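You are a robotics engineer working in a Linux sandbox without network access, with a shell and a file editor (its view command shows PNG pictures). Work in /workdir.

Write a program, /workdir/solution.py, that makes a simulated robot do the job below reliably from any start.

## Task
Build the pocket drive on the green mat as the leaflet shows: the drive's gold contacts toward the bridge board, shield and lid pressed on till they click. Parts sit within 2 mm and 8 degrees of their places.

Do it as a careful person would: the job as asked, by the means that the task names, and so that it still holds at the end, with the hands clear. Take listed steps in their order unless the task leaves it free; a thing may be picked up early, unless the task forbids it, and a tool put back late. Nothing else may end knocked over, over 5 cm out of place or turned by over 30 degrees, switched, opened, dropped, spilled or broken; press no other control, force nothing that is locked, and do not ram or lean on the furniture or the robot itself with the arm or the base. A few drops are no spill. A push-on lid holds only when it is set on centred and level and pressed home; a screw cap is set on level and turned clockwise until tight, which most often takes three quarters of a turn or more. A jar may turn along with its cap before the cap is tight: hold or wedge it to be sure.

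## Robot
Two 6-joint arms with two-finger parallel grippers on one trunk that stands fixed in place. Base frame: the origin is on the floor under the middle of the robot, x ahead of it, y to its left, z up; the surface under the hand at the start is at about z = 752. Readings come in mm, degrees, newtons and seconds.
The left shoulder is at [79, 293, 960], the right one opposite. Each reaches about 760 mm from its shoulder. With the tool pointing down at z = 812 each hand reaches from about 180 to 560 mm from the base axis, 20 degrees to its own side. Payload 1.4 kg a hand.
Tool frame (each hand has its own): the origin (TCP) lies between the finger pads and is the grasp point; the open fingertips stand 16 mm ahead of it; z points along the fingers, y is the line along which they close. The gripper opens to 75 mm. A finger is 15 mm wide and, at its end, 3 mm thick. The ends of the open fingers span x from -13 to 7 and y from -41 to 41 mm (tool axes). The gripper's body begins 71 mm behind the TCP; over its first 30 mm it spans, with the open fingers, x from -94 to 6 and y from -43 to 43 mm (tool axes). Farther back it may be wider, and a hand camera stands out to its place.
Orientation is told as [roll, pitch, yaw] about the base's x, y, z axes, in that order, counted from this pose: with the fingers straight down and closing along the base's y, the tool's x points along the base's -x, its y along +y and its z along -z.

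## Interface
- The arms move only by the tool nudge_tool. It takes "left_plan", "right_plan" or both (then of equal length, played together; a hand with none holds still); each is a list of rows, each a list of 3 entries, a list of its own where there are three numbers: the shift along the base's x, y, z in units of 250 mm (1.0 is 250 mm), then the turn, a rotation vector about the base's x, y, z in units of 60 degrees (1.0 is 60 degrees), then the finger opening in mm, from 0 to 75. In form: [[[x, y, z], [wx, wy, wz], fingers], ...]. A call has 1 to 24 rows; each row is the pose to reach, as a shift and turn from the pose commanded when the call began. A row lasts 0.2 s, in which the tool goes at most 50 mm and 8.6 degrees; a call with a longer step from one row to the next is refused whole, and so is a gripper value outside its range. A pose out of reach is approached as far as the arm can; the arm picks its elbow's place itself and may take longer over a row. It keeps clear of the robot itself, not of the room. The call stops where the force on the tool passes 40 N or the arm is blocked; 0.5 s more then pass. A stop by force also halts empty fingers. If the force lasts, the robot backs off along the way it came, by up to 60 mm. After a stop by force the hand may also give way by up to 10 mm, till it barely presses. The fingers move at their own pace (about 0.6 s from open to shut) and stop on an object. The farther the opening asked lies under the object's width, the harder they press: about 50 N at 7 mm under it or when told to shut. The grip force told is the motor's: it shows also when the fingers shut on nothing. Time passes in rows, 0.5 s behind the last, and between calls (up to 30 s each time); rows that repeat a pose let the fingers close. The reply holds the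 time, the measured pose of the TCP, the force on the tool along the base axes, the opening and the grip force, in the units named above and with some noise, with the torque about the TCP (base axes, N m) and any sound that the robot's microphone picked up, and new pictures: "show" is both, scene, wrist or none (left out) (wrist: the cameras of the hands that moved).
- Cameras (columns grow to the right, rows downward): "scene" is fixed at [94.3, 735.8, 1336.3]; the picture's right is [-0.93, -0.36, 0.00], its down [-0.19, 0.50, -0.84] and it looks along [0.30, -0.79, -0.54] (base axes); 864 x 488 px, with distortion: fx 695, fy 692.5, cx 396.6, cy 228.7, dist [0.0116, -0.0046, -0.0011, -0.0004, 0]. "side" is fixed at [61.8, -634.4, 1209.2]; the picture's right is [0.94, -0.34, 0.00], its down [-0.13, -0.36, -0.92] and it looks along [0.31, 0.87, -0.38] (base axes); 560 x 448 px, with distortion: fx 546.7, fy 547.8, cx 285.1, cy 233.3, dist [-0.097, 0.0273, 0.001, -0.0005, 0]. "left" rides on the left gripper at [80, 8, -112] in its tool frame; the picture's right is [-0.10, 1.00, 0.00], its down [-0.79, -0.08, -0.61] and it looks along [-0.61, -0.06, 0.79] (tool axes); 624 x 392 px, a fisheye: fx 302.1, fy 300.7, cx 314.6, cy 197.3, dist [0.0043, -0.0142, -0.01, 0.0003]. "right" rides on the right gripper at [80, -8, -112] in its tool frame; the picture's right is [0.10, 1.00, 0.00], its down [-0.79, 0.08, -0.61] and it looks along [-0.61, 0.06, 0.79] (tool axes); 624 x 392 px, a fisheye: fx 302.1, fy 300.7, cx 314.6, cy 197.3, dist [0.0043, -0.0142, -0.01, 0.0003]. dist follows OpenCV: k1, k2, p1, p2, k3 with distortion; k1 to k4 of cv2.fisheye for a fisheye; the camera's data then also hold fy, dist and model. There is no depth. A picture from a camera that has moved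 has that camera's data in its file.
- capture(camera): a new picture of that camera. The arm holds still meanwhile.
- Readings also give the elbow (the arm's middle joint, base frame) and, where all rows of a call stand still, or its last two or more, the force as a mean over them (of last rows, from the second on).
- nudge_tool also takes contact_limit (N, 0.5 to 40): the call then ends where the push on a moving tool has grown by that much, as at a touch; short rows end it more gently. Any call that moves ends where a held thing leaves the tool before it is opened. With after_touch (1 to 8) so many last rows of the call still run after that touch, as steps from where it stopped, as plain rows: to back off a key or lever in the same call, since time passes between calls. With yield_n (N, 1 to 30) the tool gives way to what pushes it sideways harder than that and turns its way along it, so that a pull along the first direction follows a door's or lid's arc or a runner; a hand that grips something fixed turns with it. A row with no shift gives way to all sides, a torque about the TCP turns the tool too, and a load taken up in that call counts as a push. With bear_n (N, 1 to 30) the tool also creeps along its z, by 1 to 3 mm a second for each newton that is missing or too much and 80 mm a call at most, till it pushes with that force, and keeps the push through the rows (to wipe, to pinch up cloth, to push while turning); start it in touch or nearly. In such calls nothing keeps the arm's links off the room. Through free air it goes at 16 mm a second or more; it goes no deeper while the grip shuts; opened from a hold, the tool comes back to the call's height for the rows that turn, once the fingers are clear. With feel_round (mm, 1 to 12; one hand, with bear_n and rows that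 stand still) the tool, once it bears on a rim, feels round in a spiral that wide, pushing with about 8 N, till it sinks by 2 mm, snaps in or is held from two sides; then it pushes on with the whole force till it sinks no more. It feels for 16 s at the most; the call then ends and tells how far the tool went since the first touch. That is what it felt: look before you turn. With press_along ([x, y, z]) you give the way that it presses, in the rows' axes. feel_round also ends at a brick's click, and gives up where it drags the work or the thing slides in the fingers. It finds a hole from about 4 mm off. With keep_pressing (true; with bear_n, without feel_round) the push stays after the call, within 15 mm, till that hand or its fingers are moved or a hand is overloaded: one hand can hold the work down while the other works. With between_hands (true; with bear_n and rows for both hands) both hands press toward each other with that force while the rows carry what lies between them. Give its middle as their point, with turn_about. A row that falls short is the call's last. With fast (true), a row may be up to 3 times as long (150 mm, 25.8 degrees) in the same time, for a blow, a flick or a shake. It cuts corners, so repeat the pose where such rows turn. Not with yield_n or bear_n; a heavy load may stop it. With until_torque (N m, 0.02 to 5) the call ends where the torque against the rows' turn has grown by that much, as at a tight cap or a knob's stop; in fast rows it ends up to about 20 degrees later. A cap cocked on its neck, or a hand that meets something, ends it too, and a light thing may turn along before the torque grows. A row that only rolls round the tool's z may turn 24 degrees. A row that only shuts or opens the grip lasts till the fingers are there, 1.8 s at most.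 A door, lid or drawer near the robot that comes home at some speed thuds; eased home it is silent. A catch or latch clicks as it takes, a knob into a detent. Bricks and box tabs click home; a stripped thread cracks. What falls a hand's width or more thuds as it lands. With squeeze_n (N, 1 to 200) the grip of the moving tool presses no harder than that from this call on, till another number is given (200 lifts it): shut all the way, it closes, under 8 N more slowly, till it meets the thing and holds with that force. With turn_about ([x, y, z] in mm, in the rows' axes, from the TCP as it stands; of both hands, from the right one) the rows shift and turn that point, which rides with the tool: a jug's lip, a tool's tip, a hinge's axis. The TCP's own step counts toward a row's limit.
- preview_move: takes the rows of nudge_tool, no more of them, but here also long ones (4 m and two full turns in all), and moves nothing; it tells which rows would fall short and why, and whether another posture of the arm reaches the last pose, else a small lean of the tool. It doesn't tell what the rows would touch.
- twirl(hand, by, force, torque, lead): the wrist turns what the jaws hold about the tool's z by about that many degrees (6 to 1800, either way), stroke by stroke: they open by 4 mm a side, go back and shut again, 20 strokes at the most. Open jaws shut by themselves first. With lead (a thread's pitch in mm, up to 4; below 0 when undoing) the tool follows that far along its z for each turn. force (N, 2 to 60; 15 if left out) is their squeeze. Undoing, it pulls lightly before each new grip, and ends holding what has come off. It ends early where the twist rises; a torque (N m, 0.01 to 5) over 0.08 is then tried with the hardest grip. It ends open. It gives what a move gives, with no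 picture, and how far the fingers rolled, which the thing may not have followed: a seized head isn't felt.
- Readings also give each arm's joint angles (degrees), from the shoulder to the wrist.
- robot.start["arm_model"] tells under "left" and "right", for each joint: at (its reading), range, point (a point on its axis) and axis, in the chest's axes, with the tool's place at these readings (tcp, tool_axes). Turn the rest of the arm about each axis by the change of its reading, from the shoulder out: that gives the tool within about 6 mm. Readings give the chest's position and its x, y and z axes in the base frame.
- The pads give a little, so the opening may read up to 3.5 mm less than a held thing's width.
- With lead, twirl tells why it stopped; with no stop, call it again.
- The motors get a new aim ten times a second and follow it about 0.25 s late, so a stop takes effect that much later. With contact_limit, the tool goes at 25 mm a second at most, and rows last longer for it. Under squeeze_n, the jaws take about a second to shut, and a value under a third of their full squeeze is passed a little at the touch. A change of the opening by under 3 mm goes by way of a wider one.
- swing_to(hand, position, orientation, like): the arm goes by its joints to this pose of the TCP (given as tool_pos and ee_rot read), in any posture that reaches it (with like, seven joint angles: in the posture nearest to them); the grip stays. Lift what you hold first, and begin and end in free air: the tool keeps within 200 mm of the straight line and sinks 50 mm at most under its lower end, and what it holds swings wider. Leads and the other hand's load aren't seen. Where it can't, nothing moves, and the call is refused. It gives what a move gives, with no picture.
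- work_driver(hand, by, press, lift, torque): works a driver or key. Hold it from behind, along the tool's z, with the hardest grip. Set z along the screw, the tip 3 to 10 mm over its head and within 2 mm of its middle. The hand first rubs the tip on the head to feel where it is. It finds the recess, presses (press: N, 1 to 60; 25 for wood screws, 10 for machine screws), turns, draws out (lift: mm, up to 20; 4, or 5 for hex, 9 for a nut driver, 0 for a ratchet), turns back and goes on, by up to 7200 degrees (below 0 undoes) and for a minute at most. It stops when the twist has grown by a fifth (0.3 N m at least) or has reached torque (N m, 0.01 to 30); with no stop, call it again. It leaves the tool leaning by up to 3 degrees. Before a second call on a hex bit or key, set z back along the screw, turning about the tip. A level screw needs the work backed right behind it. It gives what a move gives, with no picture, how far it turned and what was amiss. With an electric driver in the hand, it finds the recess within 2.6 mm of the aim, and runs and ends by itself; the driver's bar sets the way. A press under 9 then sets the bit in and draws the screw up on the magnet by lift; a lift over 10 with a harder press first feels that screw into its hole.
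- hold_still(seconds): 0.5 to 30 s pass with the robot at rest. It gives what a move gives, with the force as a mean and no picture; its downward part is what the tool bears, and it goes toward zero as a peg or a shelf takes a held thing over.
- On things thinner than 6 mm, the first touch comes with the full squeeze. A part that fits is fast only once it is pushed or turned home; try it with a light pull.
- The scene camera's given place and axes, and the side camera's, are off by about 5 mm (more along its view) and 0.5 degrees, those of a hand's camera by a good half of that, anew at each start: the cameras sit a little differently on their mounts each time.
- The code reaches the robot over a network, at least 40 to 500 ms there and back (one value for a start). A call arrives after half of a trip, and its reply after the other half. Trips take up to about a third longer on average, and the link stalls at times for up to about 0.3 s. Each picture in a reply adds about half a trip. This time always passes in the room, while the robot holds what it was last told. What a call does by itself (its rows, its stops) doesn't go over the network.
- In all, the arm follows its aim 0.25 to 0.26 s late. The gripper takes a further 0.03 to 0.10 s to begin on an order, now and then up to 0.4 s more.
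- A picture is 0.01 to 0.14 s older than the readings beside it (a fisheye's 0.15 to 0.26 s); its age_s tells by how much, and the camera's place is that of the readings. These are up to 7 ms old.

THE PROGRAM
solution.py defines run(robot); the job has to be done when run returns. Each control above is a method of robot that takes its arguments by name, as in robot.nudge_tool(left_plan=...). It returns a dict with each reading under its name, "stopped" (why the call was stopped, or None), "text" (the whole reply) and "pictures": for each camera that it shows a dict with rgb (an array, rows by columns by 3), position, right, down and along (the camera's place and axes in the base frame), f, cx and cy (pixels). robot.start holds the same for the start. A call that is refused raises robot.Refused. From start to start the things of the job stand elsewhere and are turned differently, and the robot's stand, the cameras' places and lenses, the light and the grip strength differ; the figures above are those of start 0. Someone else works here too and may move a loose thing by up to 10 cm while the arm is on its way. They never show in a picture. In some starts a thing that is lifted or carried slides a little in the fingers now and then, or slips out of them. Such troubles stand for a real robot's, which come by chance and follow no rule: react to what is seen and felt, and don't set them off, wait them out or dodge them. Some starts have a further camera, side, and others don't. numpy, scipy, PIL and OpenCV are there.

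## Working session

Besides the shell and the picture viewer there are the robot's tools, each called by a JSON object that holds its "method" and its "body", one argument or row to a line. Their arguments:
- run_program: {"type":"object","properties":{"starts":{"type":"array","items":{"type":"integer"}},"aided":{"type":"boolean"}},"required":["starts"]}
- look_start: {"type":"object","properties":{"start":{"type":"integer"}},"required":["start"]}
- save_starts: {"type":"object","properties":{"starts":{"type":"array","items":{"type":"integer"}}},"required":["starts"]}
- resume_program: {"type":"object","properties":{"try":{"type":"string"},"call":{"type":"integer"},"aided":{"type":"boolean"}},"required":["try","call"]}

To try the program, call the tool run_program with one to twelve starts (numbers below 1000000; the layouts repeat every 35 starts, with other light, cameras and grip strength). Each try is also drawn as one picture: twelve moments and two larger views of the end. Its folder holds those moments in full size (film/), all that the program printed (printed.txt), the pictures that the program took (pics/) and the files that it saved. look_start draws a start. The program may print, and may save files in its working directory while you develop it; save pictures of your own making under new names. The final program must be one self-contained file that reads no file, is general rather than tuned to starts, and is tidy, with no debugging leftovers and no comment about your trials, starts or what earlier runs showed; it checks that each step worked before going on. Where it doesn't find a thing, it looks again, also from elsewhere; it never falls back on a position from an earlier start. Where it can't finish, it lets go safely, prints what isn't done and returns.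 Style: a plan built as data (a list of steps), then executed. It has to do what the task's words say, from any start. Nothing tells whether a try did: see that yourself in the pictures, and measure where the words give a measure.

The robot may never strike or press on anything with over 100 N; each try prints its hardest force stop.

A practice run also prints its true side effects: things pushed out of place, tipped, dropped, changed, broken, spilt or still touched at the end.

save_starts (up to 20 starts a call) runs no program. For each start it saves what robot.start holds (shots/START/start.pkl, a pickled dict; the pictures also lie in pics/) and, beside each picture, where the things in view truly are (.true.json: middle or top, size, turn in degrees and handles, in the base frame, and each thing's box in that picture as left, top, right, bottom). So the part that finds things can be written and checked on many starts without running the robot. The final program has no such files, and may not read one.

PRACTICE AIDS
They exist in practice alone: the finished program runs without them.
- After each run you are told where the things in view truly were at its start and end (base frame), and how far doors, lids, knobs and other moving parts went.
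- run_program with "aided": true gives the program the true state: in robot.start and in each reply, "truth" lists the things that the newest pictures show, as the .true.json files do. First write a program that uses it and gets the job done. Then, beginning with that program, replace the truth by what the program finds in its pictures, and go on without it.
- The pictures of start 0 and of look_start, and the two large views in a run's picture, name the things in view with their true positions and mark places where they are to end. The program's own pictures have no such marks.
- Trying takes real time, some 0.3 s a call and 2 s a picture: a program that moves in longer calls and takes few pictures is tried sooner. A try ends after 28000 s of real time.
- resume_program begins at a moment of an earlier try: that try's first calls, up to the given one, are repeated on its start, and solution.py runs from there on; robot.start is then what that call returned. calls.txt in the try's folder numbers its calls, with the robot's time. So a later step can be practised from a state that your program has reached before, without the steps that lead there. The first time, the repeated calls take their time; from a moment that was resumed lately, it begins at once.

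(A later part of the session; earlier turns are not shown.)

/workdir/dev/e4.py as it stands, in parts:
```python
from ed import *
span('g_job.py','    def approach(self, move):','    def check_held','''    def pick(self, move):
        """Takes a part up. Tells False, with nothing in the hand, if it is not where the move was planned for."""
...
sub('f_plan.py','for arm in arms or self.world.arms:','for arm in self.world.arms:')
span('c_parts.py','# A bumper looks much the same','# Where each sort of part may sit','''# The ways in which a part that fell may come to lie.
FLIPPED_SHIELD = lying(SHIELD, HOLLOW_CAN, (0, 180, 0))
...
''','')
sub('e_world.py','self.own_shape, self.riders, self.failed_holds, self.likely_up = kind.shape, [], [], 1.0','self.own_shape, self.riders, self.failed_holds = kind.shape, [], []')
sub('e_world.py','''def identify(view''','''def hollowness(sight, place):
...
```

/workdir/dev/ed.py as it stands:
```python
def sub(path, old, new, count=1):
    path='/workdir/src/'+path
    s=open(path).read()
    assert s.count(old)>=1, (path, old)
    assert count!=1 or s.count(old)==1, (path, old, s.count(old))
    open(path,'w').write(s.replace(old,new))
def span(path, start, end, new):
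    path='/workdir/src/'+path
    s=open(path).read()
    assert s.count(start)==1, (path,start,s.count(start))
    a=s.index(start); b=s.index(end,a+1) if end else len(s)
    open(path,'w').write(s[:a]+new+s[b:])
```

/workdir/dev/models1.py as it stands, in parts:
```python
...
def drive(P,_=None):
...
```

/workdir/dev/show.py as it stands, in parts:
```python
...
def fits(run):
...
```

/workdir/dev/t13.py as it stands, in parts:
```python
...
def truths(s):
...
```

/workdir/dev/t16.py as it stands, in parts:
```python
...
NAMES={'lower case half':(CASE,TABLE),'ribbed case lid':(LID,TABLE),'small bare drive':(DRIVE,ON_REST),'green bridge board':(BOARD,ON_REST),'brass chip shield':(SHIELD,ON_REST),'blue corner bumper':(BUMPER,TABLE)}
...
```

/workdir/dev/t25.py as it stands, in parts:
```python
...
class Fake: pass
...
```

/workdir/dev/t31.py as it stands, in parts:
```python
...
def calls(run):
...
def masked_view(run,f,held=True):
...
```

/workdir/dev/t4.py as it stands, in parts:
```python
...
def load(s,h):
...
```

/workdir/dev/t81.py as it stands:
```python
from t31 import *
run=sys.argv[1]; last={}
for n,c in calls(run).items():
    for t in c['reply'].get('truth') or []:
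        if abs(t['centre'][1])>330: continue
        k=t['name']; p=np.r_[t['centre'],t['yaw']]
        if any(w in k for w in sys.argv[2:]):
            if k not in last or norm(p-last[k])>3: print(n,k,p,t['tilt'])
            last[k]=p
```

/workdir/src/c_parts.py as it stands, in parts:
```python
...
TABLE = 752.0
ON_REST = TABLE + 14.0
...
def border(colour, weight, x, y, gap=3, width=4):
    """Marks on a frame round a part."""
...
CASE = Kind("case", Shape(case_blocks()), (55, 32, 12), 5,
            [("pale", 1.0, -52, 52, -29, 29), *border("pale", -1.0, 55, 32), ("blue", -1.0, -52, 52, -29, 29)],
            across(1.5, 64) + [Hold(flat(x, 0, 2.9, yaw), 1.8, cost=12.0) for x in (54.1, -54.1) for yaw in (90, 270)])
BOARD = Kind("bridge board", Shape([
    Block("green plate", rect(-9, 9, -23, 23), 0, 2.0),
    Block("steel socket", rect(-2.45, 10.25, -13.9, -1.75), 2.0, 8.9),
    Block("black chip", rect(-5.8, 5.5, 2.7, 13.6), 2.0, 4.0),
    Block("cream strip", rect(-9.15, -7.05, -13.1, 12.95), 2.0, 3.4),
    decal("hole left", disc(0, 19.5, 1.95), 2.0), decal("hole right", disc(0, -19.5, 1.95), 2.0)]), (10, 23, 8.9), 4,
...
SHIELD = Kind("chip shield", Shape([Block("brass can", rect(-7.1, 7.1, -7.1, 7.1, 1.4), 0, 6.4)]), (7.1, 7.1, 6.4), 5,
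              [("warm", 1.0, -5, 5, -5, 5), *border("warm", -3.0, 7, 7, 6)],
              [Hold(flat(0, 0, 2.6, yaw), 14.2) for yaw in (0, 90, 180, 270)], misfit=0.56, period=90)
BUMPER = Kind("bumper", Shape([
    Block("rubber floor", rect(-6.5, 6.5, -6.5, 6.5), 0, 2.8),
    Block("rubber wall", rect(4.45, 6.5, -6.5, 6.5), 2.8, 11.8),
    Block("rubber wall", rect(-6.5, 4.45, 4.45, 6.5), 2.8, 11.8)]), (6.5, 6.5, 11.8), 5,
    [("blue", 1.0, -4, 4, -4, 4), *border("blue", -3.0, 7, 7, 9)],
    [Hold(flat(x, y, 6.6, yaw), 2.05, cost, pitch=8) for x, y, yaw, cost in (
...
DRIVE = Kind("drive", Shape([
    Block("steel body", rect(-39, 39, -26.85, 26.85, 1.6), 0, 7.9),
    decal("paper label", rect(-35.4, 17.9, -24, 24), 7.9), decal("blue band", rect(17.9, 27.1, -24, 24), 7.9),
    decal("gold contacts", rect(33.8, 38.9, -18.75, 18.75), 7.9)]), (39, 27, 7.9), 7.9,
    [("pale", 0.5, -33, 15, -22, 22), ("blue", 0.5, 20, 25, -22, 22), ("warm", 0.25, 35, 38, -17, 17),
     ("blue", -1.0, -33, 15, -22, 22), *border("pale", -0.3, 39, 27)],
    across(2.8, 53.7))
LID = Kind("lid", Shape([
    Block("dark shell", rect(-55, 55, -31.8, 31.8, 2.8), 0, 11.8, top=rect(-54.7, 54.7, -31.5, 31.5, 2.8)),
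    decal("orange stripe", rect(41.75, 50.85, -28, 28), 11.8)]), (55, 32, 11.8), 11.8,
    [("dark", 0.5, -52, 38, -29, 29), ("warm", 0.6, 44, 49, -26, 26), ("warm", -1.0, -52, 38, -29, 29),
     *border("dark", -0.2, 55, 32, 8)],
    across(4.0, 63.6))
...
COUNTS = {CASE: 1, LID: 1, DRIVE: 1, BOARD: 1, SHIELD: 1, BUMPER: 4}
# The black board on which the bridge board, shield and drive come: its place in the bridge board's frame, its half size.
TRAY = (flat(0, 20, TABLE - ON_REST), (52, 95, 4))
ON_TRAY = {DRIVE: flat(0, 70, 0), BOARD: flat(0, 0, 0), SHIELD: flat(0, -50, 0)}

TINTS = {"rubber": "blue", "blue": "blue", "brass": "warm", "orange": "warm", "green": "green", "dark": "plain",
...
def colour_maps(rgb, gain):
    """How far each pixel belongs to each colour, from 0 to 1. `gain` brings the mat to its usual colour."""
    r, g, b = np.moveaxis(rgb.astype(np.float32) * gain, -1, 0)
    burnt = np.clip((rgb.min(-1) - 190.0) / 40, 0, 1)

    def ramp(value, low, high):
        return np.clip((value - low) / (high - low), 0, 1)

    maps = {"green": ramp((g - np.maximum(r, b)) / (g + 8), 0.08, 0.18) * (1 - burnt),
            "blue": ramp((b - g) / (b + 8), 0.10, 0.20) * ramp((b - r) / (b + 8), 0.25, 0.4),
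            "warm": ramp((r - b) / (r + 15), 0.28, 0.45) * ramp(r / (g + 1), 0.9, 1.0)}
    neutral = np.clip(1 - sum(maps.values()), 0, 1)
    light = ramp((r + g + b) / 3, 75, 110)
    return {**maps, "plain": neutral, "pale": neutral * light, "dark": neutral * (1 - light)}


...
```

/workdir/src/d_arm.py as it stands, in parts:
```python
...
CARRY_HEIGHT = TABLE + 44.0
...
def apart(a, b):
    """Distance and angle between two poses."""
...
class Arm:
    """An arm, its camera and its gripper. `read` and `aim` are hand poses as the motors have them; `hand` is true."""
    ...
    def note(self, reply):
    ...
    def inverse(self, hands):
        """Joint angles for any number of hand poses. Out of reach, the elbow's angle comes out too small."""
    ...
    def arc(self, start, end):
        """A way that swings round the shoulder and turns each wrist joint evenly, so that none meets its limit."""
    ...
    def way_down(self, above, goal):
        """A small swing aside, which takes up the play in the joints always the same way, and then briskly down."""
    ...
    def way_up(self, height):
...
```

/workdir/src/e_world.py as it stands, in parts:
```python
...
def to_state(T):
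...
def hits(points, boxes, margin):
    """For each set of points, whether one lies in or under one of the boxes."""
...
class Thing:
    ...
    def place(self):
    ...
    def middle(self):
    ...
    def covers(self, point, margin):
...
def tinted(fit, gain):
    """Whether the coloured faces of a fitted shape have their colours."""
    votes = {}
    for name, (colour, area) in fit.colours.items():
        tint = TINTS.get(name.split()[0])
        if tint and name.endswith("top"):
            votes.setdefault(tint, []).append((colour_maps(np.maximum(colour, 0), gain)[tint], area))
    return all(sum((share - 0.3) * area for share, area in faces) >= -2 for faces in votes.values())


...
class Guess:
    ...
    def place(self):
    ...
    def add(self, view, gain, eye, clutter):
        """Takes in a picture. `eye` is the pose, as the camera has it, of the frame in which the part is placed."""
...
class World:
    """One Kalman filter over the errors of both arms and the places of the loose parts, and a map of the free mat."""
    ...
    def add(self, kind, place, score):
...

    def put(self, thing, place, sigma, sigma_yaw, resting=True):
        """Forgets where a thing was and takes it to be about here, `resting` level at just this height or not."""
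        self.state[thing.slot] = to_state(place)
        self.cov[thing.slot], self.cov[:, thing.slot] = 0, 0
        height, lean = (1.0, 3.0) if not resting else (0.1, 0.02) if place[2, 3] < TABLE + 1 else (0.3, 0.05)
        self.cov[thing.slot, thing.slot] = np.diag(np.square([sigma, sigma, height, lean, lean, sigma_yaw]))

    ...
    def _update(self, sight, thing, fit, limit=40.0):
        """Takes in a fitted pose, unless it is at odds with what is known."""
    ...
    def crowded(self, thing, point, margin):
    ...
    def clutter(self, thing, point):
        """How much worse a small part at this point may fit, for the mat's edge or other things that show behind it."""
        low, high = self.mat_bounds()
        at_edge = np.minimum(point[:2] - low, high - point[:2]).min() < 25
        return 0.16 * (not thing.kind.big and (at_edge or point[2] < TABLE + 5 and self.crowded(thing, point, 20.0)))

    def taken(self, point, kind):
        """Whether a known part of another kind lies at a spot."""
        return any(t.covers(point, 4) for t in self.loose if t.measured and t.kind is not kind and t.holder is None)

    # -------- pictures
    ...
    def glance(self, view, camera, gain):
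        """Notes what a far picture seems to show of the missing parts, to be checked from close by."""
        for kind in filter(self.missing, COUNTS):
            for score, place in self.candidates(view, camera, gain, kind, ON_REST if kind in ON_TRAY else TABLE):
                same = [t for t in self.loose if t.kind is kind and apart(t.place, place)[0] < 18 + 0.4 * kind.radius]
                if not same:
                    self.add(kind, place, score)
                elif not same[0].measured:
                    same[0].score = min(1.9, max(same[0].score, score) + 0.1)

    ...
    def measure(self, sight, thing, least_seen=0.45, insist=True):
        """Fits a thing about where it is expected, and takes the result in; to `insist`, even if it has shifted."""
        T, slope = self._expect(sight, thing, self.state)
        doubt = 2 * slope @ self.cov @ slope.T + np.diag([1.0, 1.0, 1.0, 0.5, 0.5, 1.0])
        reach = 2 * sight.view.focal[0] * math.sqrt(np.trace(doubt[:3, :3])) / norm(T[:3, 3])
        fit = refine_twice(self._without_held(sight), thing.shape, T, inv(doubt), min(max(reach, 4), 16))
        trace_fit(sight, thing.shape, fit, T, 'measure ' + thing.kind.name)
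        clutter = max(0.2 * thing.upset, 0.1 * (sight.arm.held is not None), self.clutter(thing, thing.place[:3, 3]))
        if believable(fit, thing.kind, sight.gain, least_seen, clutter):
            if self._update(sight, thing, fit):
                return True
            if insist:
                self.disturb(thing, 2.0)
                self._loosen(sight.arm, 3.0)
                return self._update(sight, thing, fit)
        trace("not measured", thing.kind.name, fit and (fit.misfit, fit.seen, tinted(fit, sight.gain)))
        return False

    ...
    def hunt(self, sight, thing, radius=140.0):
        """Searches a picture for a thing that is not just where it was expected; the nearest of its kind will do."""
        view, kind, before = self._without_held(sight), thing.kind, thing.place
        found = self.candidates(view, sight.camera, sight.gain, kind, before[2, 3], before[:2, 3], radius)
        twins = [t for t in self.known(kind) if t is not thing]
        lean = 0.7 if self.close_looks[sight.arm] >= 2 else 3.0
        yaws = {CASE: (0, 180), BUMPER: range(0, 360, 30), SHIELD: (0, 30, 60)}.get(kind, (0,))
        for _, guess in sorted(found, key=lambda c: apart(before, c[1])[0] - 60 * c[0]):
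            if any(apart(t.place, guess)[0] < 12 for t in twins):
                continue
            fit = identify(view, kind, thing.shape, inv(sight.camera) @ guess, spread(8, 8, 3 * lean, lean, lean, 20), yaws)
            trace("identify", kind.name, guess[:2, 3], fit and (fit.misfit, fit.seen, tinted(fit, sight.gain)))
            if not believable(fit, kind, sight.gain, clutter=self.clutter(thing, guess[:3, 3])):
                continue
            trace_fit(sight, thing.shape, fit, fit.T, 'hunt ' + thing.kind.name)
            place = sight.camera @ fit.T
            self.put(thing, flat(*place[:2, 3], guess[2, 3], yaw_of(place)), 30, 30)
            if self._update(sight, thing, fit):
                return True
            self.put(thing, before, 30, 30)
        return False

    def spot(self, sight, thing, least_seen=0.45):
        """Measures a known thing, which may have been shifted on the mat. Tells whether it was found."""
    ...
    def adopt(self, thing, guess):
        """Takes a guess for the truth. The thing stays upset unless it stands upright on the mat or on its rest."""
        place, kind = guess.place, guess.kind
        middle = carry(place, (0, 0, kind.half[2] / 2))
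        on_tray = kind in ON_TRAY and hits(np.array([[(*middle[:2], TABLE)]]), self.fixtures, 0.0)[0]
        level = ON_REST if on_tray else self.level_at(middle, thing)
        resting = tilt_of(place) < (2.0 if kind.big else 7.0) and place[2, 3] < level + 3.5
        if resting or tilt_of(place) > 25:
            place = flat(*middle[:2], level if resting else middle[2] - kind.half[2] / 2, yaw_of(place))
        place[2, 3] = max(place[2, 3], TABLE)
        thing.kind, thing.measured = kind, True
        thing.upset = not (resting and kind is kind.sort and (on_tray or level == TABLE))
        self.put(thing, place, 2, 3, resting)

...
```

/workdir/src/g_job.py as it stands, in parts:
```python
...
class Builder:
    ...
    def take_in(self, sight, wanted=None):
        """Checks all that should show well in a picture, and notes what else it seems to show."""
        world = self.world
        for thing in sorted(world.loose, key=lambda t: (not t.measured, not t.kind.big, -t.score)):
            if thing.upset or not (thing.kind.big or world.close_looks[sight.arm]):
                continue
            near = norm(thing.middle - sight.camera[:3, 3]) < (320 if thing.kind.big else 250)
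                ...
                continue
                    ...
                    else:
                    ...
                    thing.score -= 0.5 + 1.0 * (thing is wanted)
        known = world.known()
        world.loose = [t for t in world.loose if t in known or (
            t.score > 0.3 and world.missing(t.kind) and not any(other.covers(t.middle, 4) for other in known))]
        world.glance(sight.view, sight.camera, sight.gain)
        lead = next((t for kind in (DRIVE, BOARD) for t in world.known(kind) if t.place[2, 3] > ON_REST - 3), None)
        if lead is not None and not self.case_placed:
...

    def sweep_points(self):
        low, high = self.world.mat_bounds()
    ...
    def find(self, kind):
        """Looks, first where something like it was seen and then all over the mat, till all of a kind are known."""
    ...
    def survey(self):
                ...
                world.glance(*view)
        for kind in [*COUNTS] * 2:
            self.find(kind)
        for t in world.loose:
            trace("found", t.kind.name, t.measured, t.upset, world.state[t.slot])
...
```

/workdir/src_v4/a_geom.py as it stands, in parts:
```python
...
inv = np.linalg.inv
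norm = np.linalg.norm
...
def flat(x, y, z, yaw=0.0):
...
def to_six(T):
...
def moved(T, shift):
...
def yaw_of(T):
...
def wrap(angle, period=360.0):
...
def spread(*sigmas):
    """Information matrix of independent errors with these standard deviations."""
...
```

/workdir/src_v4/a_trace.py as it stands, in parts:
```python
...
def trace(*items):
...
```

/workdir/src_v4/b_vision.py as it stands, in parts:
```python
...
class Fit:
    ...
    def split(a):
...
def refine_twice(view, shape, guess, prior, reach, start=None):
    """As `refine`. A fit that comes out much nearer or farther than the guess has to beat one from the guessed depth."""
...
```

View /workdir/view/s1.png

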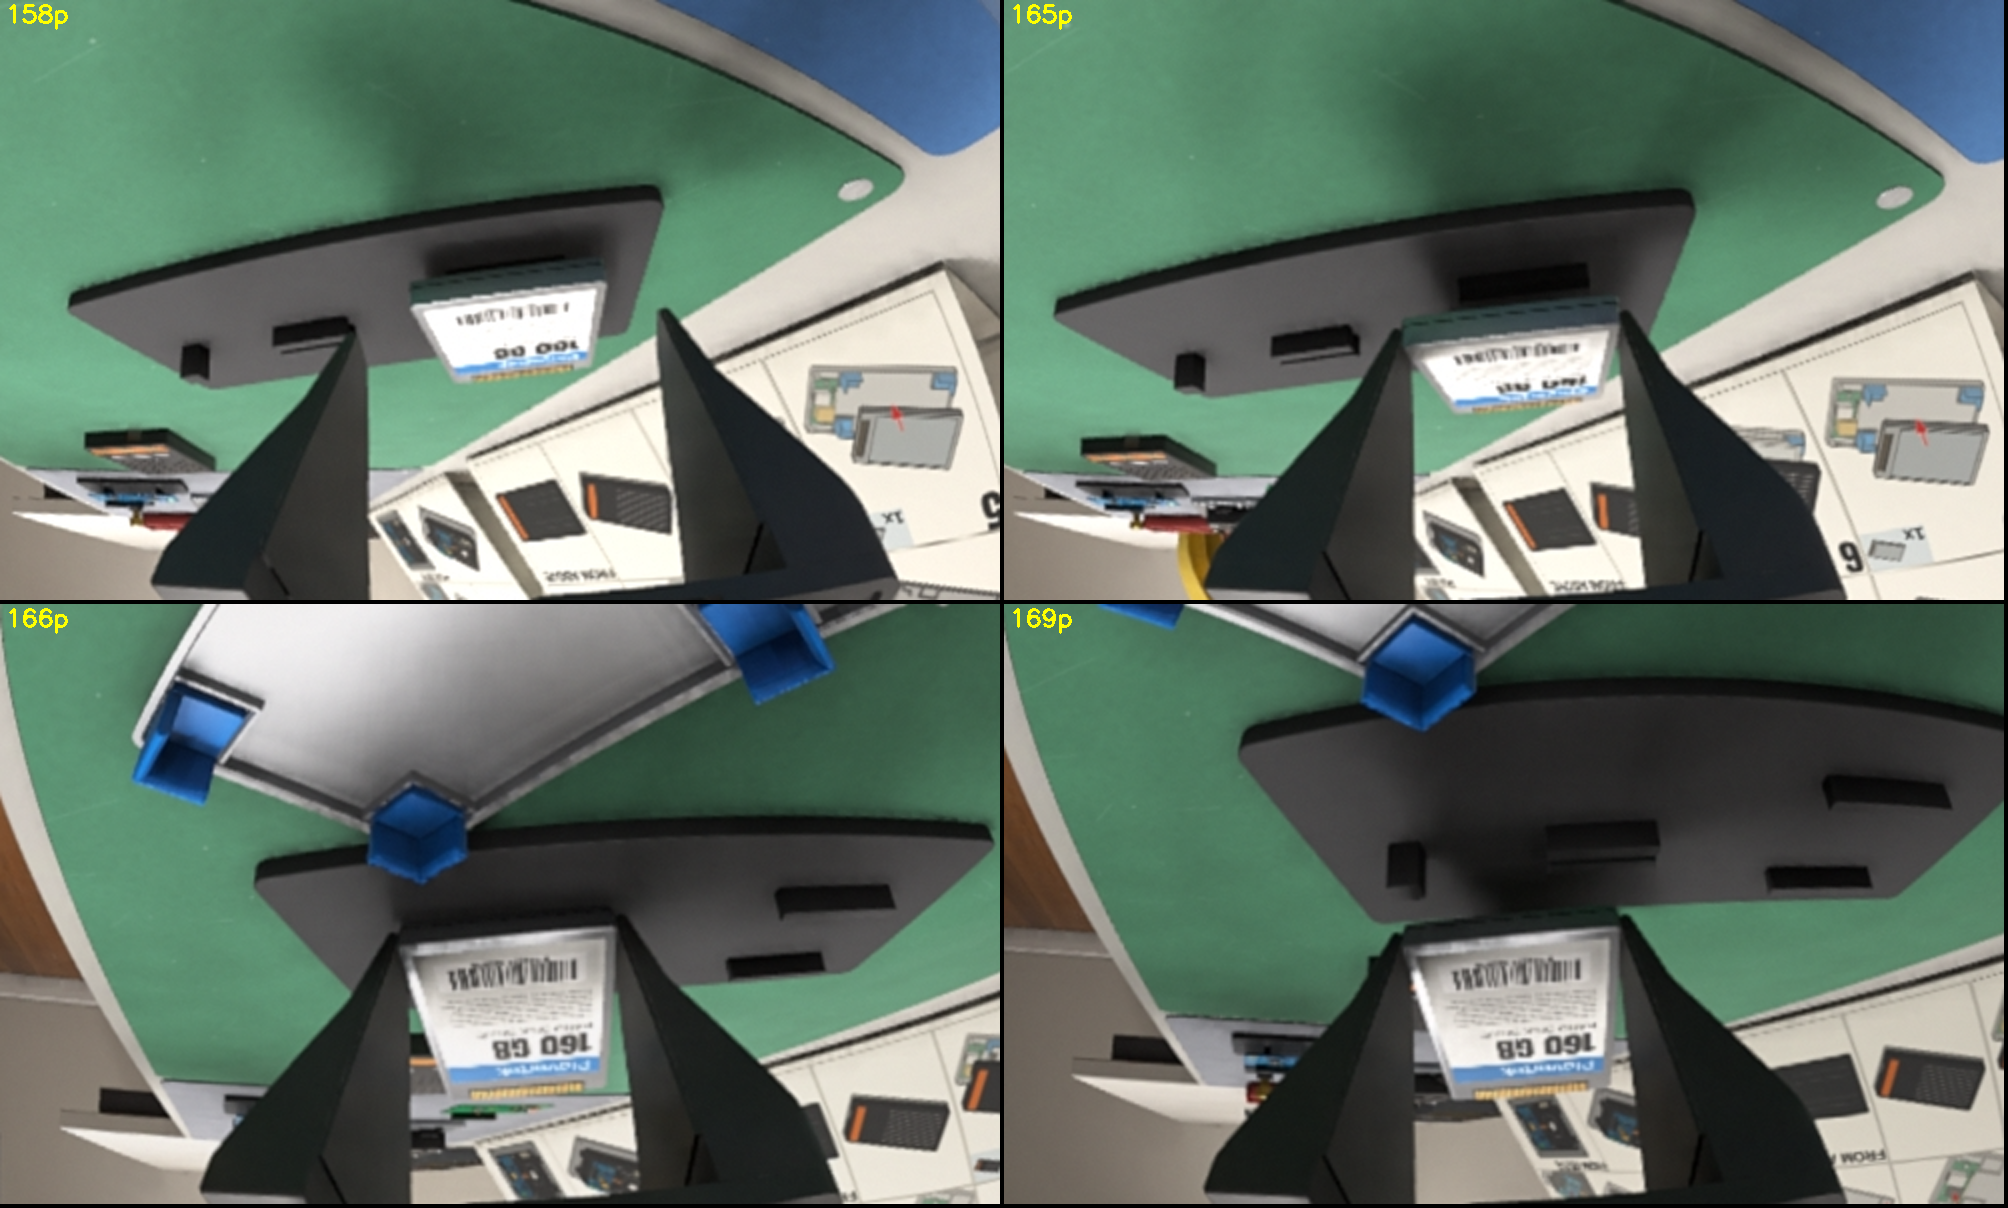

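```bash
cd /workdir; grep -n "" runs/026_start62/calls.txt | sed -n 164,168p | cut -c1-1500; cd dev; python - <<'EOF'
from t31 import *
C=calls('026_start62')
for n in (164,165,166,167,168,169): print(n,to_state(C[n]['hand']).round(1),to_state(C[n]['aim']).round(1),C[n]['reply']['left_joint angles'],C[n]['reply']['left_elbow'])
EOF
```

```text
164:164 536.2 s nudge_tool
165:165 537.4 s nudge_tool
166:166 541.8 s nudge_tool
167:167 544.1 s nudge_tool
168:168 545.0 s nudge_tool
164 [606.1  60.3 771.8 -32.2 -20.5 -61.8] [610.4  59.6 761.  -30.6 -14.9 -62.1] [19.0, 72.4, 0.0, 39.3, 42.8, 66.8, -38.0] [319.3, 210.9, 1037.4]
165 [604.1  59.4 780.3 -32.1 -20.  -61.8] [610.4  59.6 775.  -30.6 -14.9 -62.1] [19.1, 72.0, 0.0, 38.0, 45.0, 66.8, -38.0] [315.4, 215.5, 1040.6]
166 [436.2 -70.8 776.1 -31.4 -19.5 -59.6] [440.6 -67.2 767.3 -29.6 -14.2 -60.6] [40.9, 48.0, 0.0, 86.5, 15.8, 78.9, -16.9] [223.8, 160.1, 1136.8]
167 [435.7 -74.4 778.3 -32.3 -19.2 -60. ] [440.6 -67.2 767.3 -29.6 -14.2 -60.6] [40.9, 48.0, 0.0, 86.1, 15.8, 78.1, -16.9] [221.8, 158.9, 1136.8]
168 [436.  -75.4 788.2 -32.4 -19.1 -59.9] [440.6 -67.2 781.  -29.6 -14.2 -60.6] [41.0, 47.0, 0.0, 85.3, 17.5, 78.0, -16.7] [222.1, 162.9, 1141.1]
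169 [434.2 -83.4 782.8 -34.  -18.2 -60.2] [440.4 -74.1 771.  -31.  -13.7 -60.9] [41.1, 48.3, 0.0, 84.9, 16.1, 76.4, -16.3] [224.1, 158.3, 1136.6]
```

View /workdir/runs/026_start62/film.png

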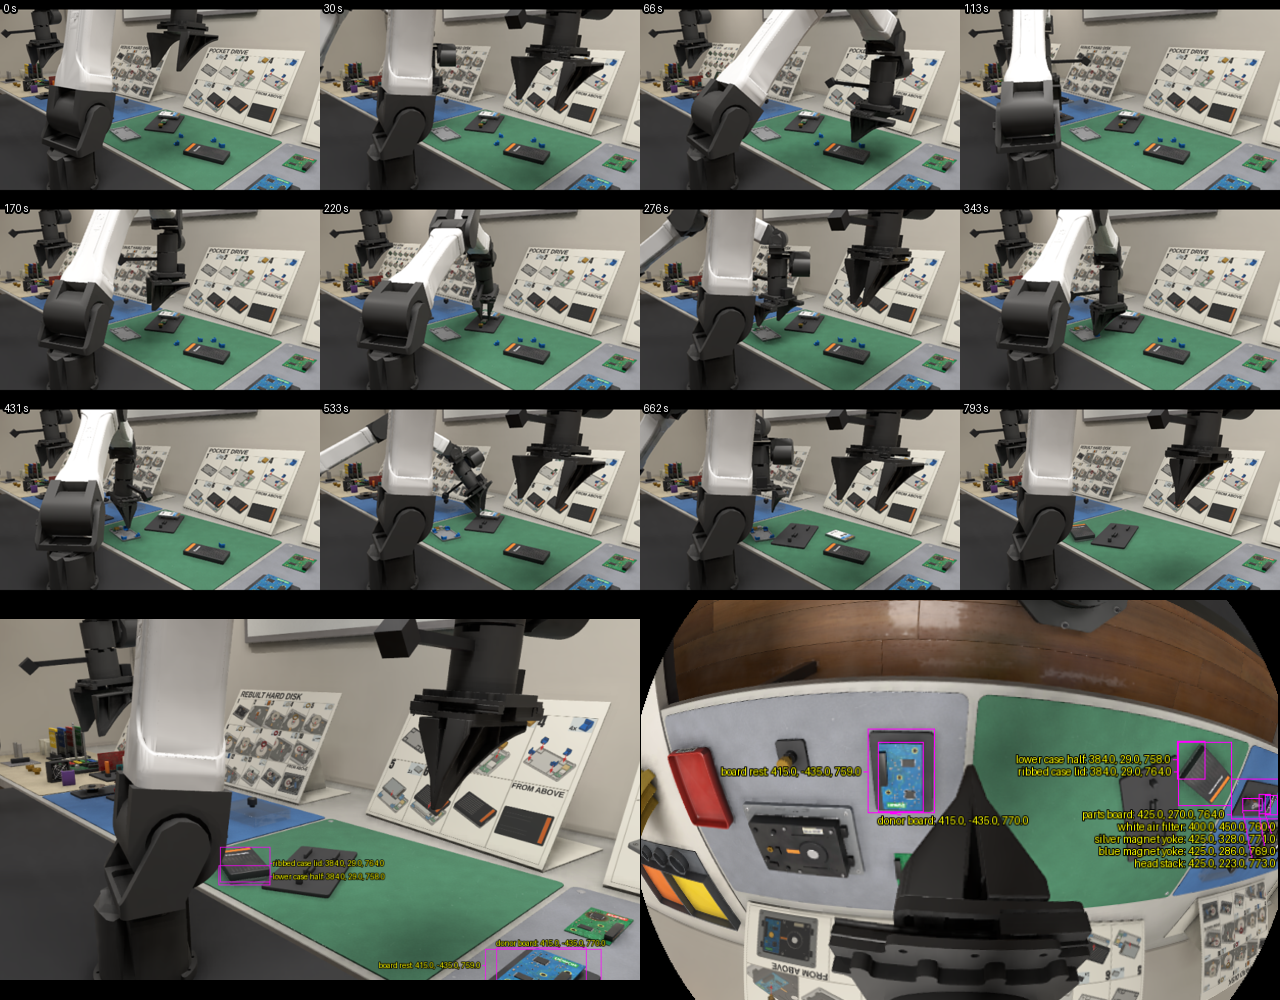

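```bash
cd /workdir/dev; cat > t83.py <<'EOF'
from t25 import *
from t31 import calls
C=calls('026_start62')
rb=Fake(); rb.start=pickle.load(open('/workdir/shots/27/start.pkl','rb'))
a=Arm(rb,'left'); a.errors=C[165]['errors']; a.note(C[165]['reply']); a.aim=C[165]['aim']
start,rise=a.way_up(CARRY_HEIGHT+C[165]['read'][2,3]-C[165]['hand'][2,3])
goal=C[166]['aim']; down=a.way_down(moved(goal,(0,0,15.8)),goal)
for T in rise+a.arc(start,down[0])+down[1:]:
    print(to_state(T).round(1),a.inverse(T).round(0))
EOF
python t83.py; grep -h "^[0-9]* move .*drive" ../runs/02[0-6]_*/trace.txt | sed -E 's/ +/ /g' | grep False | cut -c1-120
```

```text
[610.4  59.6 780.8 -30.6 -14.9 -62.1] [ 19.  71.  37.  46.  67. -38.]
[610.4  59.6 786.7 -30.6 -14.9 -62.1] [ 19.  71.  36.  47.  67. -38.]
[581.5  30.8 786.  -30.1 -14.5 -61.9] [ 23.  64.  50.  39.  69. -34.]
[551.4   4.7 785.3 -29.8 -14.3 -61.7] [ 27.  59.  60.  33.  71. -30.]
[520.3 -18.8 784.7 -29.6 -14.2 -61.4] [ 31.  55.  69.  28.  73. -26.]
[485.5 -41.4 783.9 -29.5 -14.1 -61.1] [ 35.  51.  77.  23.  75. -22.]
[450.1 -60.7 783.2 -29.6 -14.2 -60.7] [ 40.  47.  84.  19.  77. -17.]
[444.1 -63.6 783.1 -29.6 -14.2 -60.6] [ 40.  47.  85.  18.  77. -17.]
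[444.1 -63.6 783.1 -29.6 -14.2 -60.6] [ 40.  47.  85.  18.  77. -17.]
[440.6 -67.2 783.1 -29.6 -14.2 -60.6] [ 41.  47.  85.  18.  78. -16.]
[440.6 -67.2 783.1 -29.6 -14.2 -60.6] [ 41.  47.  85.  18.  78. -16.]
[440.6 -67.2 775.2 -29.6 -14.2 -60.6] [ 41.  47.  85.  17.  78. -16.]
[440.6 -67.2 767.3 -29.6 -14.2 -60.6] [ 41.  48.  86.  15.  78. -16.]
241 move right drive [ 0. 0. 3.57 -12.56 0. 179.56] [ 428. -120. 752. 0. 0. 120.] 13.11 False
273 move left drive [0. 0. 2.8 0. 0. 0. ] [462. 38. 752. 0. 0. -60.] 1.46 False
289 move left drive [ 0. 0. 2.8 0. 0. 180. ] [442. -8. 752. 0. 0. 60.] 1.96 False
336 move left drive [0. 0. 2.8 0. 0. 0. ] [460. 42. 752. 0. 0. -60.] 3.44 False
349 move right drive [ 0. 0. 2.8 0. 0. 180. ] [460. 24. 752. 0. 0. -60.] 2.11 False
124 move left drive [ -0. -0.12 1.26 -12.47 -14.04 178.39] [396. 134. 752. 0. 0. 90.] 30.98 False
184 move right drive [ 28. -0.3 5.73 -58.02 7.36 -168.51] [ 450. -54. 752. -0. -0. -150.] 41.75 False
211 move left drive [ 0. 0. 2.8 0. 0. 180. ] [378. 44. 752. 0. 0. 60.] 2.75 False
139 move left drive [0. 0. 2.8 0. 0. 0. ] [ 468. 26. 752. -0. -0. -150.] 10.67 False
115 move left drive [ 0. 0. -1.34 -0. -20.38 178.84] [540. 126. 752. 0. 0. 60.] 41.58 False
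194 move left drive [ 0. 0. 2.8 0. 0. 180. ] [348. -26. 752. 0. 0. 120.] 7.77 False
218 move left drive [0. 0. 2.8 0. 0. 0. ] [344. -26. 752. 0. 0. -60.] 14.40 False
223 move left drive [0. 0. 0.5 9. 0. 0. ] [344. -26. 752. 0. 0. -60.] 68.91 False
232 move left drive [ 0. 0. 2.8 0. 0. 180. ] [344. -44. 752. 0. 0. 30.] 14.57 False
166 move left drive [ -0. -0.17 -0.59 -12.41 -20.23 177.52] [396. -54. 752. 0. 0. 30.] 44.54 False
135 move right drive [ 0. 0. 4.32 25.05 -0. 178.25] [488. -54. 752. 0. 0. 120.] 11.22 False
120 move left drive [-14. -0.07 3.12 -12.52 -7.82 179.04] [ 434. -32. 752. -0. -0. -120.] 23.63 False
144 move left drive [-14. -0.12 1.26 -12.47 -14.04 178.39] [396. 126. 752. 0. 0. 90.] 33.55 False
111 move left drive [ 0. 0. -1.34 -0. -20.38 178.84] [ 522. 130. 752. -0. -0. -120.] 43.17 False
146 move left drive [0. 0. 2.8 2.5 0. 0. ] [348. -44. 752. 0. 0. -60.] 14.34 False
157 move left drive [-28. -0.15 6.18 2.41 -37.99 -0.83] [ 450. -102. 752. 0. 0. -60.] 37.66 False
178 move right drive [0. 0. 2.8 0. 0. 0. ] [ 558. -156. 752. -0. -0. -90.] 11.02 False
```

```bash
cd /workdir; grep -E "bumper|lid" runs/026_start47/trace.txt | awk '$1<=26 || ($1>=112 && $1<=127)' | grep -v "truth\|=====\|checked\|view\|search" | sed -E 's/ +/ /g' | cut -c1-140; cd dev; python t81.py 026_start47 bumper | head -5;  python - <<'EOF'
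from t16 import *
rel=[]
for s in range(35):
    T={t['name']:t for t in truths(s)}
    P={k:flat(*T[n]['centre'][:2],0,T[n]['yaw']) for n,(k,z) in NAMES.items() if n in T and k in ON_TRAY}
    if len(P)==3: rel.append(np.r_[to_state(inv(P[DRIVE])@P[BOARD])[[0,1,5]],to_state(inv(P[DRIVE])@P[SHIELD])[[0,1,5]]])
rel=np.array(rel); print(len(rel),rel.mean(0).round(2),rel.std(0).round(2))
EOF
```

```text
2 identify lid [333. 128.] (0.64 1.00 False)
4 identify lid [285. -49.] (0.59 0.71 False)
9 identify lid [324. 125.] (0.86 1.00 False)
9 identify lid [324. 164.] (0.40 0.48 True)
9 update lid [-0. 0. 47.78 -2.9 -1.59 -0. ] 32.08 0.40 0.48
9 identify bumper [326. 190.] (0.41 1.00 True)
9 update bumper [ 0. 0. -23.56 4.08 1.02 -0. ] 11.19 0.41 1.00
9 identify bumper [328. 292.] (0.36 1.00 True)
9 update bumper [ 0. 0. -15.6 -1.99 -2.58 -0. ] 7.50 0.36 1.00
9 identify bumper [376. 314.] (0.25 1.00 True)
9 update bumper [ 0. 0. -6.73 -4.04 -0.7 -0. ] 8.67 0.25 1.00
10 not measured lid (0.83 0.84 True)
10 identify lid [317. 297.61] (0.75 1.00 False)
16 identify bumper [344. 178.] (0.43 1.00 True)
16 update bumper [ 0. 0. -15.56 -0.38 2.71 -0. ] 3.76 0.43 1.00
23 identify lid [633. -43.] (0.26 1.00 True)
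23 update lid [ 0. -0. 0.1 0.57 -1.27 0. ] 7.79 0.26 1.00
26 found bumper True False [381.22 311.08 752. 0. -0. 162.94]
26 found bumper True False [332.92 287.56 752. -0. -0. 66.95]
26 found bumper True False [330.83 178.84 752. -0. -0. -42.07]
26 found bumper True False [336.57 175.29 752. -0. 0. -42.82]
26 found lid True False [ 633.84 -45.98 752.01 -0. 0. -130.4 ]
112 move left bumper [-7.8 5.5 6.6 0. 0. 0. ] [ 413.44 -7.59 754.27 -0. 0. -118.61] 1.86 True
113 not measured bumper (0.84 1.00 False)
113 TROUBLE the bumper is not where it was 
114 found bumper False True [342.82 172.65 752. -0. 0. -41.26]
114 found bumper True False [362.99 112.06 752. 0. 0. 29.68]
114 found lid True False [ 632.12 -45.41 752.01 -0. 0. -129.35]
125 not measured lid (0.49 0.91 False)
126 update lid [-27.94 -12.46 -1.47 -0.03 -0.34 1.5 ] 111.50 0.38 0.99
126 not measured lid (0.38 0.99 True)
127 update lid [-29.1 -12.67 -1.46 -0.12 -0.19 1.76] 116.64 0.35 1.00
127 not measured lid (0.35 1.00 True)
127 examined bumper 0 ((0 [0.33 0.43 0.44]) (2 [0.48 0.58 0.58]) (1 [0.54 0.63 0.6 ]) (3 [0.51 0.77 0.7 ])) [626.03 45.2 752. 0. -0. -4.99]
1 blue corner bumper [341. 287. 758.  69.] 0
1 blue corner bumper [391. 312. 758. 163.] 0
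1 blue corner bumper [342. 171. 758. -42.] 0
1 blue corner bumper [626.  45. 758.  -4.] 0
2 blue corner bumper [341. 287. 758.  69.] 0
35 [   0.73  -69.9     0.      0.03 -119.94    0.  ] [0.52 0.37 0.   0.76 0.32 0.  ]Traceback (most recent call last):
  File "/workdir/dev/t81.py", line 8, in <module>
    if k not in last or norm(p-last[k])>3: print(n,k,p,t['tilt'])
                                           ~~~~~^^^^^^^^^^^^^^^^^
BrokenPipeError: [Errno 32] Broken pipe
```

```bash
cd /workdir/dev; cat > t84.py <<'EOF'
from t31 import *
from t16 import NAMES
import collections
S=collections.defaultdict(list)
for d in sorted(glob.glob('/workdir/runs/0[2-9][0-9]_*')):
    run=os.path.basename(d)
    if len(sys.argv)>1 and not run.startswith(tuple(sys.argv[1:])): continue
    if not os.path.exists(d+'/fits.pkl'): continue
    C=calls(run); L=open(d+'/trace.txt').read().split('\n')
    ups=[(int(a.split()[0]),b) for a,b in zip(L,L[1:]) if ' identify ' in a and ' update ' in b]
    H=[f for f in fits(run) if f['tag'].startswith('hunt')]
    for f,(n,u) in zip(H,ups):
        chi,mis,seen=map(float,u.split(']')[1].split()); k=f['tag'][5:]
        P=f['camera']@f['T']; best=(999,0)
        for t in C[n]['reply'].get('truth') or []:
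            if t['name'] in NAMES and NAMES[t['name']][0].name==k:
                best=min(best,(norm(P[:2,3]-t['centre'][:2]),abs(wrap(yaw_of(P)-t['yaw'],90 if 'shield' in k else 360))))
        ok=best[0]<35 and best[1]<20
        S[k,ok].append((mis,chi,seen,run,n,round(best[0]),round(best[1])))
for (k,ok),v in sorted(S.items()):
    a=np.array([x[:3] for x in v])
    if ok: print(k,'true',len(v),'misfit',np.percentile(a[:,0],[50,90,97,100]).round(2),'chi',np.percentile(a[:,1],[50,90,97,100]).round(0),'seen',np.percentile(a[:,2],[0,3,10]).round(2))
    else: print(k,'FALSE',v)
EOF
python t84.py
```

```text
bridge board FALSE [(0.33, 0.19, 0.91, '026_start45', 5, 9, 91), (0.59, 33.3, 1.0, '026_start47', 9, 181, 112), (0.61, 0.09, 1.0, '026_start52', 12, 332, 166), (0.62, 0.29, 0.97, '026_start62', 3, 260, 120)]
bridge board true 26 misfit [0.23 0.26 0.28 0.31] chi [ 1.  5. 11. 14.] seen [0.61 0.73 0.93]
bumper true 122 misfit [0.31 0.4  0.43 0.66] chi [ 0.  3.  7. 12.] seen [0.49 0.65 1.  ]
case true 31 misfit [0.25 0.31 0.34 0.35] chi [ 1.  4.  5. 10.] seen [0.74 0.77 0.78]
chip shield true 30 misfit [0.28 0.42 0.44 0.44] chi [0. 1. 2. 3.] seen [0.72 0.96 1.  ]
drive FALSE [(0.45, 7.83, 1.0, '020_start4', 5, 21, 178), (0.42, 680.79, 0.98, '026_start47', 12, 290, 166)]
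drive true 30 misfit [0.22 0.31 0.35 0.37] chi [ 3. 12. 14. 18.] seen [0.71 0.71 0.93]
lid FALSE [(0.47, 89.15, 0.7, '026_start43', 2, 191, 135), (0.4, 32.08, 0.48, '026_start47', 9, 470, 127)]
lid true 33 misfit [0.21 0.32 0.35 0.47] chi [ 3.  8. 12. 16.] seen [0.49 0.54 0.66]
```

```bash
cd /workdir/dev; cat > e1.py <<'EOF'
from ed import *
# overexposure
sub('c_parts.py','''    r, g, b = np.moveaxis(rgb.astype(np.float32) * gain, -1, 0)
    burnt = np.clip((rgb.min(-1) - 190.0) / 40, 0, 1)

    def ramp(value, low, high):
        return np.clip((value - low) / (high - low), 0, 1)

''','''    def ramp(value, low, high):
        return np.clip((value - low) / (high - low), 0, 1)

    rgb = rgb.astype(np.float32)
    burnt = ramp(rgb.min(-1), 190, 230)
    cut_off = ramp(rgb, 230, 248) * (1 - burnt[..., None])
    r, g, b = np.moveaxis(rgb * (1 + 0.25 * cut_off) * gain, -1, 0)
''')
sub('e_world.py','''        if tint and name.endswith("top"):''','''        if tint and name.endswith("top") and colour.max() < 235:''')
# clutter only on the mat
sub('e_world.py','''        return 0.16 * (not thing.kind.big and (at_edge or point[2] < TABLE + 5 and self.crowded(thing, point, 20.0)))''',
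'''        return 0.16 * (not thing.kind.big and point[2] < TABLE + 5 and (at_edge or self.crowded(thing, point, 20.0)))''')
sub('e_world.py','''        """Whether a known part of another kind lies at a spot."""
        return any(t.covers(point, 4) for t in self.loose if t.measured and t.kind is not kind and t.holder is None)
''','''        """Whether a known part of another kind, or the tray, lies at a spot."""
        return (kind not in ON_TRAY and self.over_tray(point)) or any(
            t.covers(point, 4) for t in self.loose if t.measured and t.kind is not kind and t.holder is None)

    def over_tray(self, point):
        return hits(np.array([[(*point[:2], TABLE)]]), self.fixtures, 0.0)[0]
''')
sub('e_world.py','''kind in ON_TRAY and hits(np.array([[(*middle[:2], TABLE)]]), self.fixtures, 0.0)[0]''','''kind in ON_TRAY and self.over_tray(middle)''')
sub('e_world.py','''        for kind in filter(self.missing, COUNTS):
            for score''','''        for kind in filter(self.missing, SOUGHT):
            for score''')
sub('c_parts.py','''# The black board on which the bridge board, shield and drive come: its place in the bridge board's frame, its half size.
TRAY = (flat(0, 20, TABLE - ON_REST), (52, 95, 4))
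ON_TRAY = {DRIVE: flat(0, 70, 0), BOARD: flat(0, 0, 0), SHIELD: flat(0, -50, 0)}
''','''# The black tray on whose rests the drive, the bridge board and the shield come: places in the drive's frame.
TRAY = (flat(0, -50, TABLE - ON_REST), (52, 95, 4))
ON_TRAY = {DRIVE: flat(0, 0, 0), BOARD: flat(0, -70, 0), SHIELD: flat(0, -120, 0)}
SOUGHT = (CASE, LID, DRIVE, BUMPER)
''')
sub('e_world.py','''    def put(self, thing, place, sigma''','''    def add_beside(self, drive, kind):
        """Adds a part where its rest on the tray is. It shares the doubt about the drive's place."""
        thing, slope = self.add(kind, drive.place @ ON_TRAY[kind], drive.score), np.eye(6)
        slope[:3, 5] = np.radians(np.cross((0, 0, 1), thing.place[:3, 3] - drive.place[:3, 3]))
        self.cov[thing.slot] = slope @ self.cov[drive.slot]
        self.cov[:, thing.slot] = self.cov[:, drive.slot] @ slope.T
        self.cov[thing.slot, thing.slot] += np.diag(np.square([2.0, 2.0, 0.2, 0.02, 0.02, 2.0]))
        thing.measured, thing.upset = drive.measured, drive.upset

    def put(self, thing, place, sigma''')
span('g_job.py','''        lead = next((t for kind in (DRIVE, BOARD)''','''    def sweep_points''','''        if not self.case_placed:
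            world.fixtures = [(t.place @ TRAY[0], TRAY[1]) for t in world.known(DRIVE) if t.place[2, 3] > ON_REST - 3]

''')
sub('g_job.py','''        for kind in [*COUNTS] * 2:
            self.find(kind)
''','''        for kind in SOUGHT * 2:
            self.find(kind)
        for kind in filter(world.missing, ON_TRAY):
            world.add_beside(world.known(DRIVE)[0], kind)
''')
sub('g_job.py','''        known = world.known()
        world.loose = [t''','''        for one, other in itertools.combinations(world.known(BUMPER), 2):
            if one.measured and other.measured and apart(one.place, other.place)[0] < 11:
                other.measured = False
        known = world.known()
        world.loose = [t''')
# stricter first identification
sub('e_world.py','''yaws = {CASE: (0, 180), BUMPER''','''yaws = {CASE: (0, 180), DRIVE: (0, 180), BUMPER''')
sub('e_world.py','''clutter=self.clutter(thing, guess[:3, 3])):
                continue''','''clutter=self.clutter(thing, guess[:3, 3]) - 0.07 * (not thing.measured)):
                continue''')
sub('e_world.py','''            if self._update(sight, thing, fit):
                return True
            self.put(thing, before, 30, 30)''','''            if self._update(sight, thing, fit, 40.0 if thing.measured else 24.0):
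                return True
            self.put(thing, before, 30, 30)''')
EOF
python e1.py; cat lib.py | head -30; cat > t85.py <<'EOF'
from t25 import *
import copy as cp
def hints(s):
    T=truths(s); rb=Fake(); rb.start=st=pickle.load(open(f'/workdir/shots/{s}/start.pkl','rb'))
    b=Builder.__new__(Builder); b.robot=rb; b.world=w=World(rb); b.started=False
    b.find=lambda kind:None
    if os.environ.get('NOSIDE'): st['pictures'].pop('side',None)
    try: b.survey()
    except IndexError: pass
    out=[]
    for k in SOUGHT[:3]:
        t=next(t for t in T if t['name'] in NAMES and NAMES[t['name']][0] is k)
        hs=sorted((h for h in w.loose if h.kind is k),key=lambda h:-h.score)
        r=[i for i,h in enumerate(hs) if norm(h.place[:2,3]-t['centre'][:2])<45]
        out.append('%s%s/%d'%(k.name[0],r[0] if r else '-',len(hs)))
    return ' '.join(out)
print(' | '.join(f'{s} '+hints(s) for s in range(35)))
EOF
NOSIDE=1 python t85.py
```

```text
import sys,os,glob,pickle,json,time
os.environ.setdefault('OPENBLAS_NUM_THREADS','1')
for _f in sorted(glob.glob('/workdir/src/[a-z]_*.py')): exec(compile(open(_f).read(),_f,'exec'))
sys.path.insert(0,'/workdir/dev')
from crop import hcat,vcat
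def loadpic(path):
    path=path[:-4] if path.endswith('.png') else path
    d=json.load(open(path+'.json')); d['rgb']=cv2.imread(path+'.png')[...,::-1]
    return View(d)
def overlay(view,items,s=5,pad=10,box=None,plain=False):
    px=np.vstack([view.project(carry(T,sh.points)) for sh,T in items])
    lo=np.maximum(px.min(0)-pad,0).astype(int); hi=np.minimum(px.max(0)+pad,(view.width,view.height)).astype(int)
    if box is not None: lo,hi=np.array(box[:2]),np.array(box[2:])
    im=cv2.resize(view.rgb[lo[1]:hi[1],lo[0]:hi[0],::-1],None,fx=s,fy=s,interpolation=cv2.INTER_CUBIC)
    if plain: return im
    for sh,T in items:
        c,o=sh.draw(view,T,np.r_[lo,hi-lo],s); l=sh.label[o][c]
        e=np.zeros(l.shape,bool); e[:-1]|=l[1:]!=l[:-1]; e[:,:-1]|=l[:,1:]!=l[:,:-1]
        im[e]=(0,0,255)
    return im
def rectify(view,T,x0,x1,y0,y1,z,s):
    X,Y=np.meshgrid(np.arange(x0,x1,1/s)+.5/s,np.arange(y1,y0,-1/s)-.5/s)
    px=view.project(carry(T,np.dstack([X,Y,np.full_like(X,z)]))).astype(np.float32)
    return cv2.remap(view.rgb[...,::-1],px[...,0],px[...,1],cv2.INTER_CUBIC)
np.set_printoptions(suppress=True,precision=2,linewidth=170)
0 c0/4 l0/4 d0/4 | 1 c0/4 l0/5 d0/7 | 2 c0/6 l0/3 d0/7 | 3 c0/5 l0/5 d0/7 | 4 c0/3 l0/5 d0/5 | 5 c0/8 l0/7 d0/7 | 6 c0/6 l0/3 d0/7 | 7 c0/5 l0/4 d0/6 | 8 c0/3 l0/6 d0/7 | 9 c0/3 l0/6 d0/6 | 10 c0/3 l0/5 d0/5 | 11 c0/6 l-/5 d0/5 | 12 c0/4 l0/5 d0/5 | 13 c0/6 l0/5 d1/6 | 14 c0/6 l0/5 d1/6 | 15 c0/6 l0/5 d0/5 | 16 c0/3 l0/6 d1/4 | 17 c0/5 l0/4 d0/7 | 18 c0/4 l0/5 d1/7 | 19 c0/3 l0/4 d0/5 | 20 c0/4 l0/3 d1/5 | 21 c0/3 l0/5 d0/7 | 22 c0/4 l0/4 d1/5 | 23 c0/5 l0/7 d0/6 | 24 c0/4 l0/3 d0/7 | 25 c0/6 l1/5 d0/7 | 26 c0/3 l0/5 d0/6 | 27 c0/5 l0/6 d0/8 | 28 c0/6 l0/4 d0/5 | 29 c0/6 l0/5 d0/8 | 30 c0/4 l0/5 d0/5 | 31 c0/5 l0/6 d0/5 | 32 c0/4 l0/3 d1/4 | 33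 c0/4 l0/6 d0/4 | 34 c0/7 l0/4 d0/5
```

```bash
cd /workdir/dev; python - <<'EOF'
from ed import *
sub('c_parts.py','''("blue", -1.0, -33, 15, -22, 22), *border("pale", -0.3, 39, 27)],''','''("blue", -1.0, -33, 15, -22, 22), *border("pale", -0.5, 39, 27), *border("dark", 0.3, 39, 27)],''')
EOF
NOSIDE=1 python t85.py | grep -o "d[0-9-]/[0-9]" | tr '\n' ' '; python - <<'EOF'
from t31 import *
run='026_start60'; f=[f for f in fits(run) if f['call']==136][-1]; v=masked_view(run,f)
for reach in (1,2,4,8,16):
    fit=refine_twice(v,DRIVE.shape,f['guess'],spread(3,3,3,1,1,2),reach); print(reach,to_six(inv(f['guess'])@fit.T),round(fit.misfit,2))
EOF
```

```text
d0/4 d0/5 d0/7 d0/5 d0/5 d0/7 d0/5 d0/5 d0/7 d0/7 d0/7 d0/6 d0/6 d0/5 d0/6 d0/4 d0/5 d0/5 d0/6 d0/4 d0/5 d0/9 d0/5 d0/6 d0/4 d0/6 d0/5 d0/8 d0/5 d0/7 d0/6 d1/4 d0/5 d0/5 d0/3 1 [ 3.11  6.44 -0.9   2.    1.74 -0.06] 0.64
2 [ 0.96 11.59  2.09  1.86  3.14 -0.36] 0.55
4 [-3.86 15.42  8.67  1.74  6.03 -0.7 ] 0.43
8 [-3.92 15.37  8.72  1.48  6.08 -0.88] 0.42
16 [-3.85 15.36  8.64  1.59  6.03 -0.86] 0.42
```

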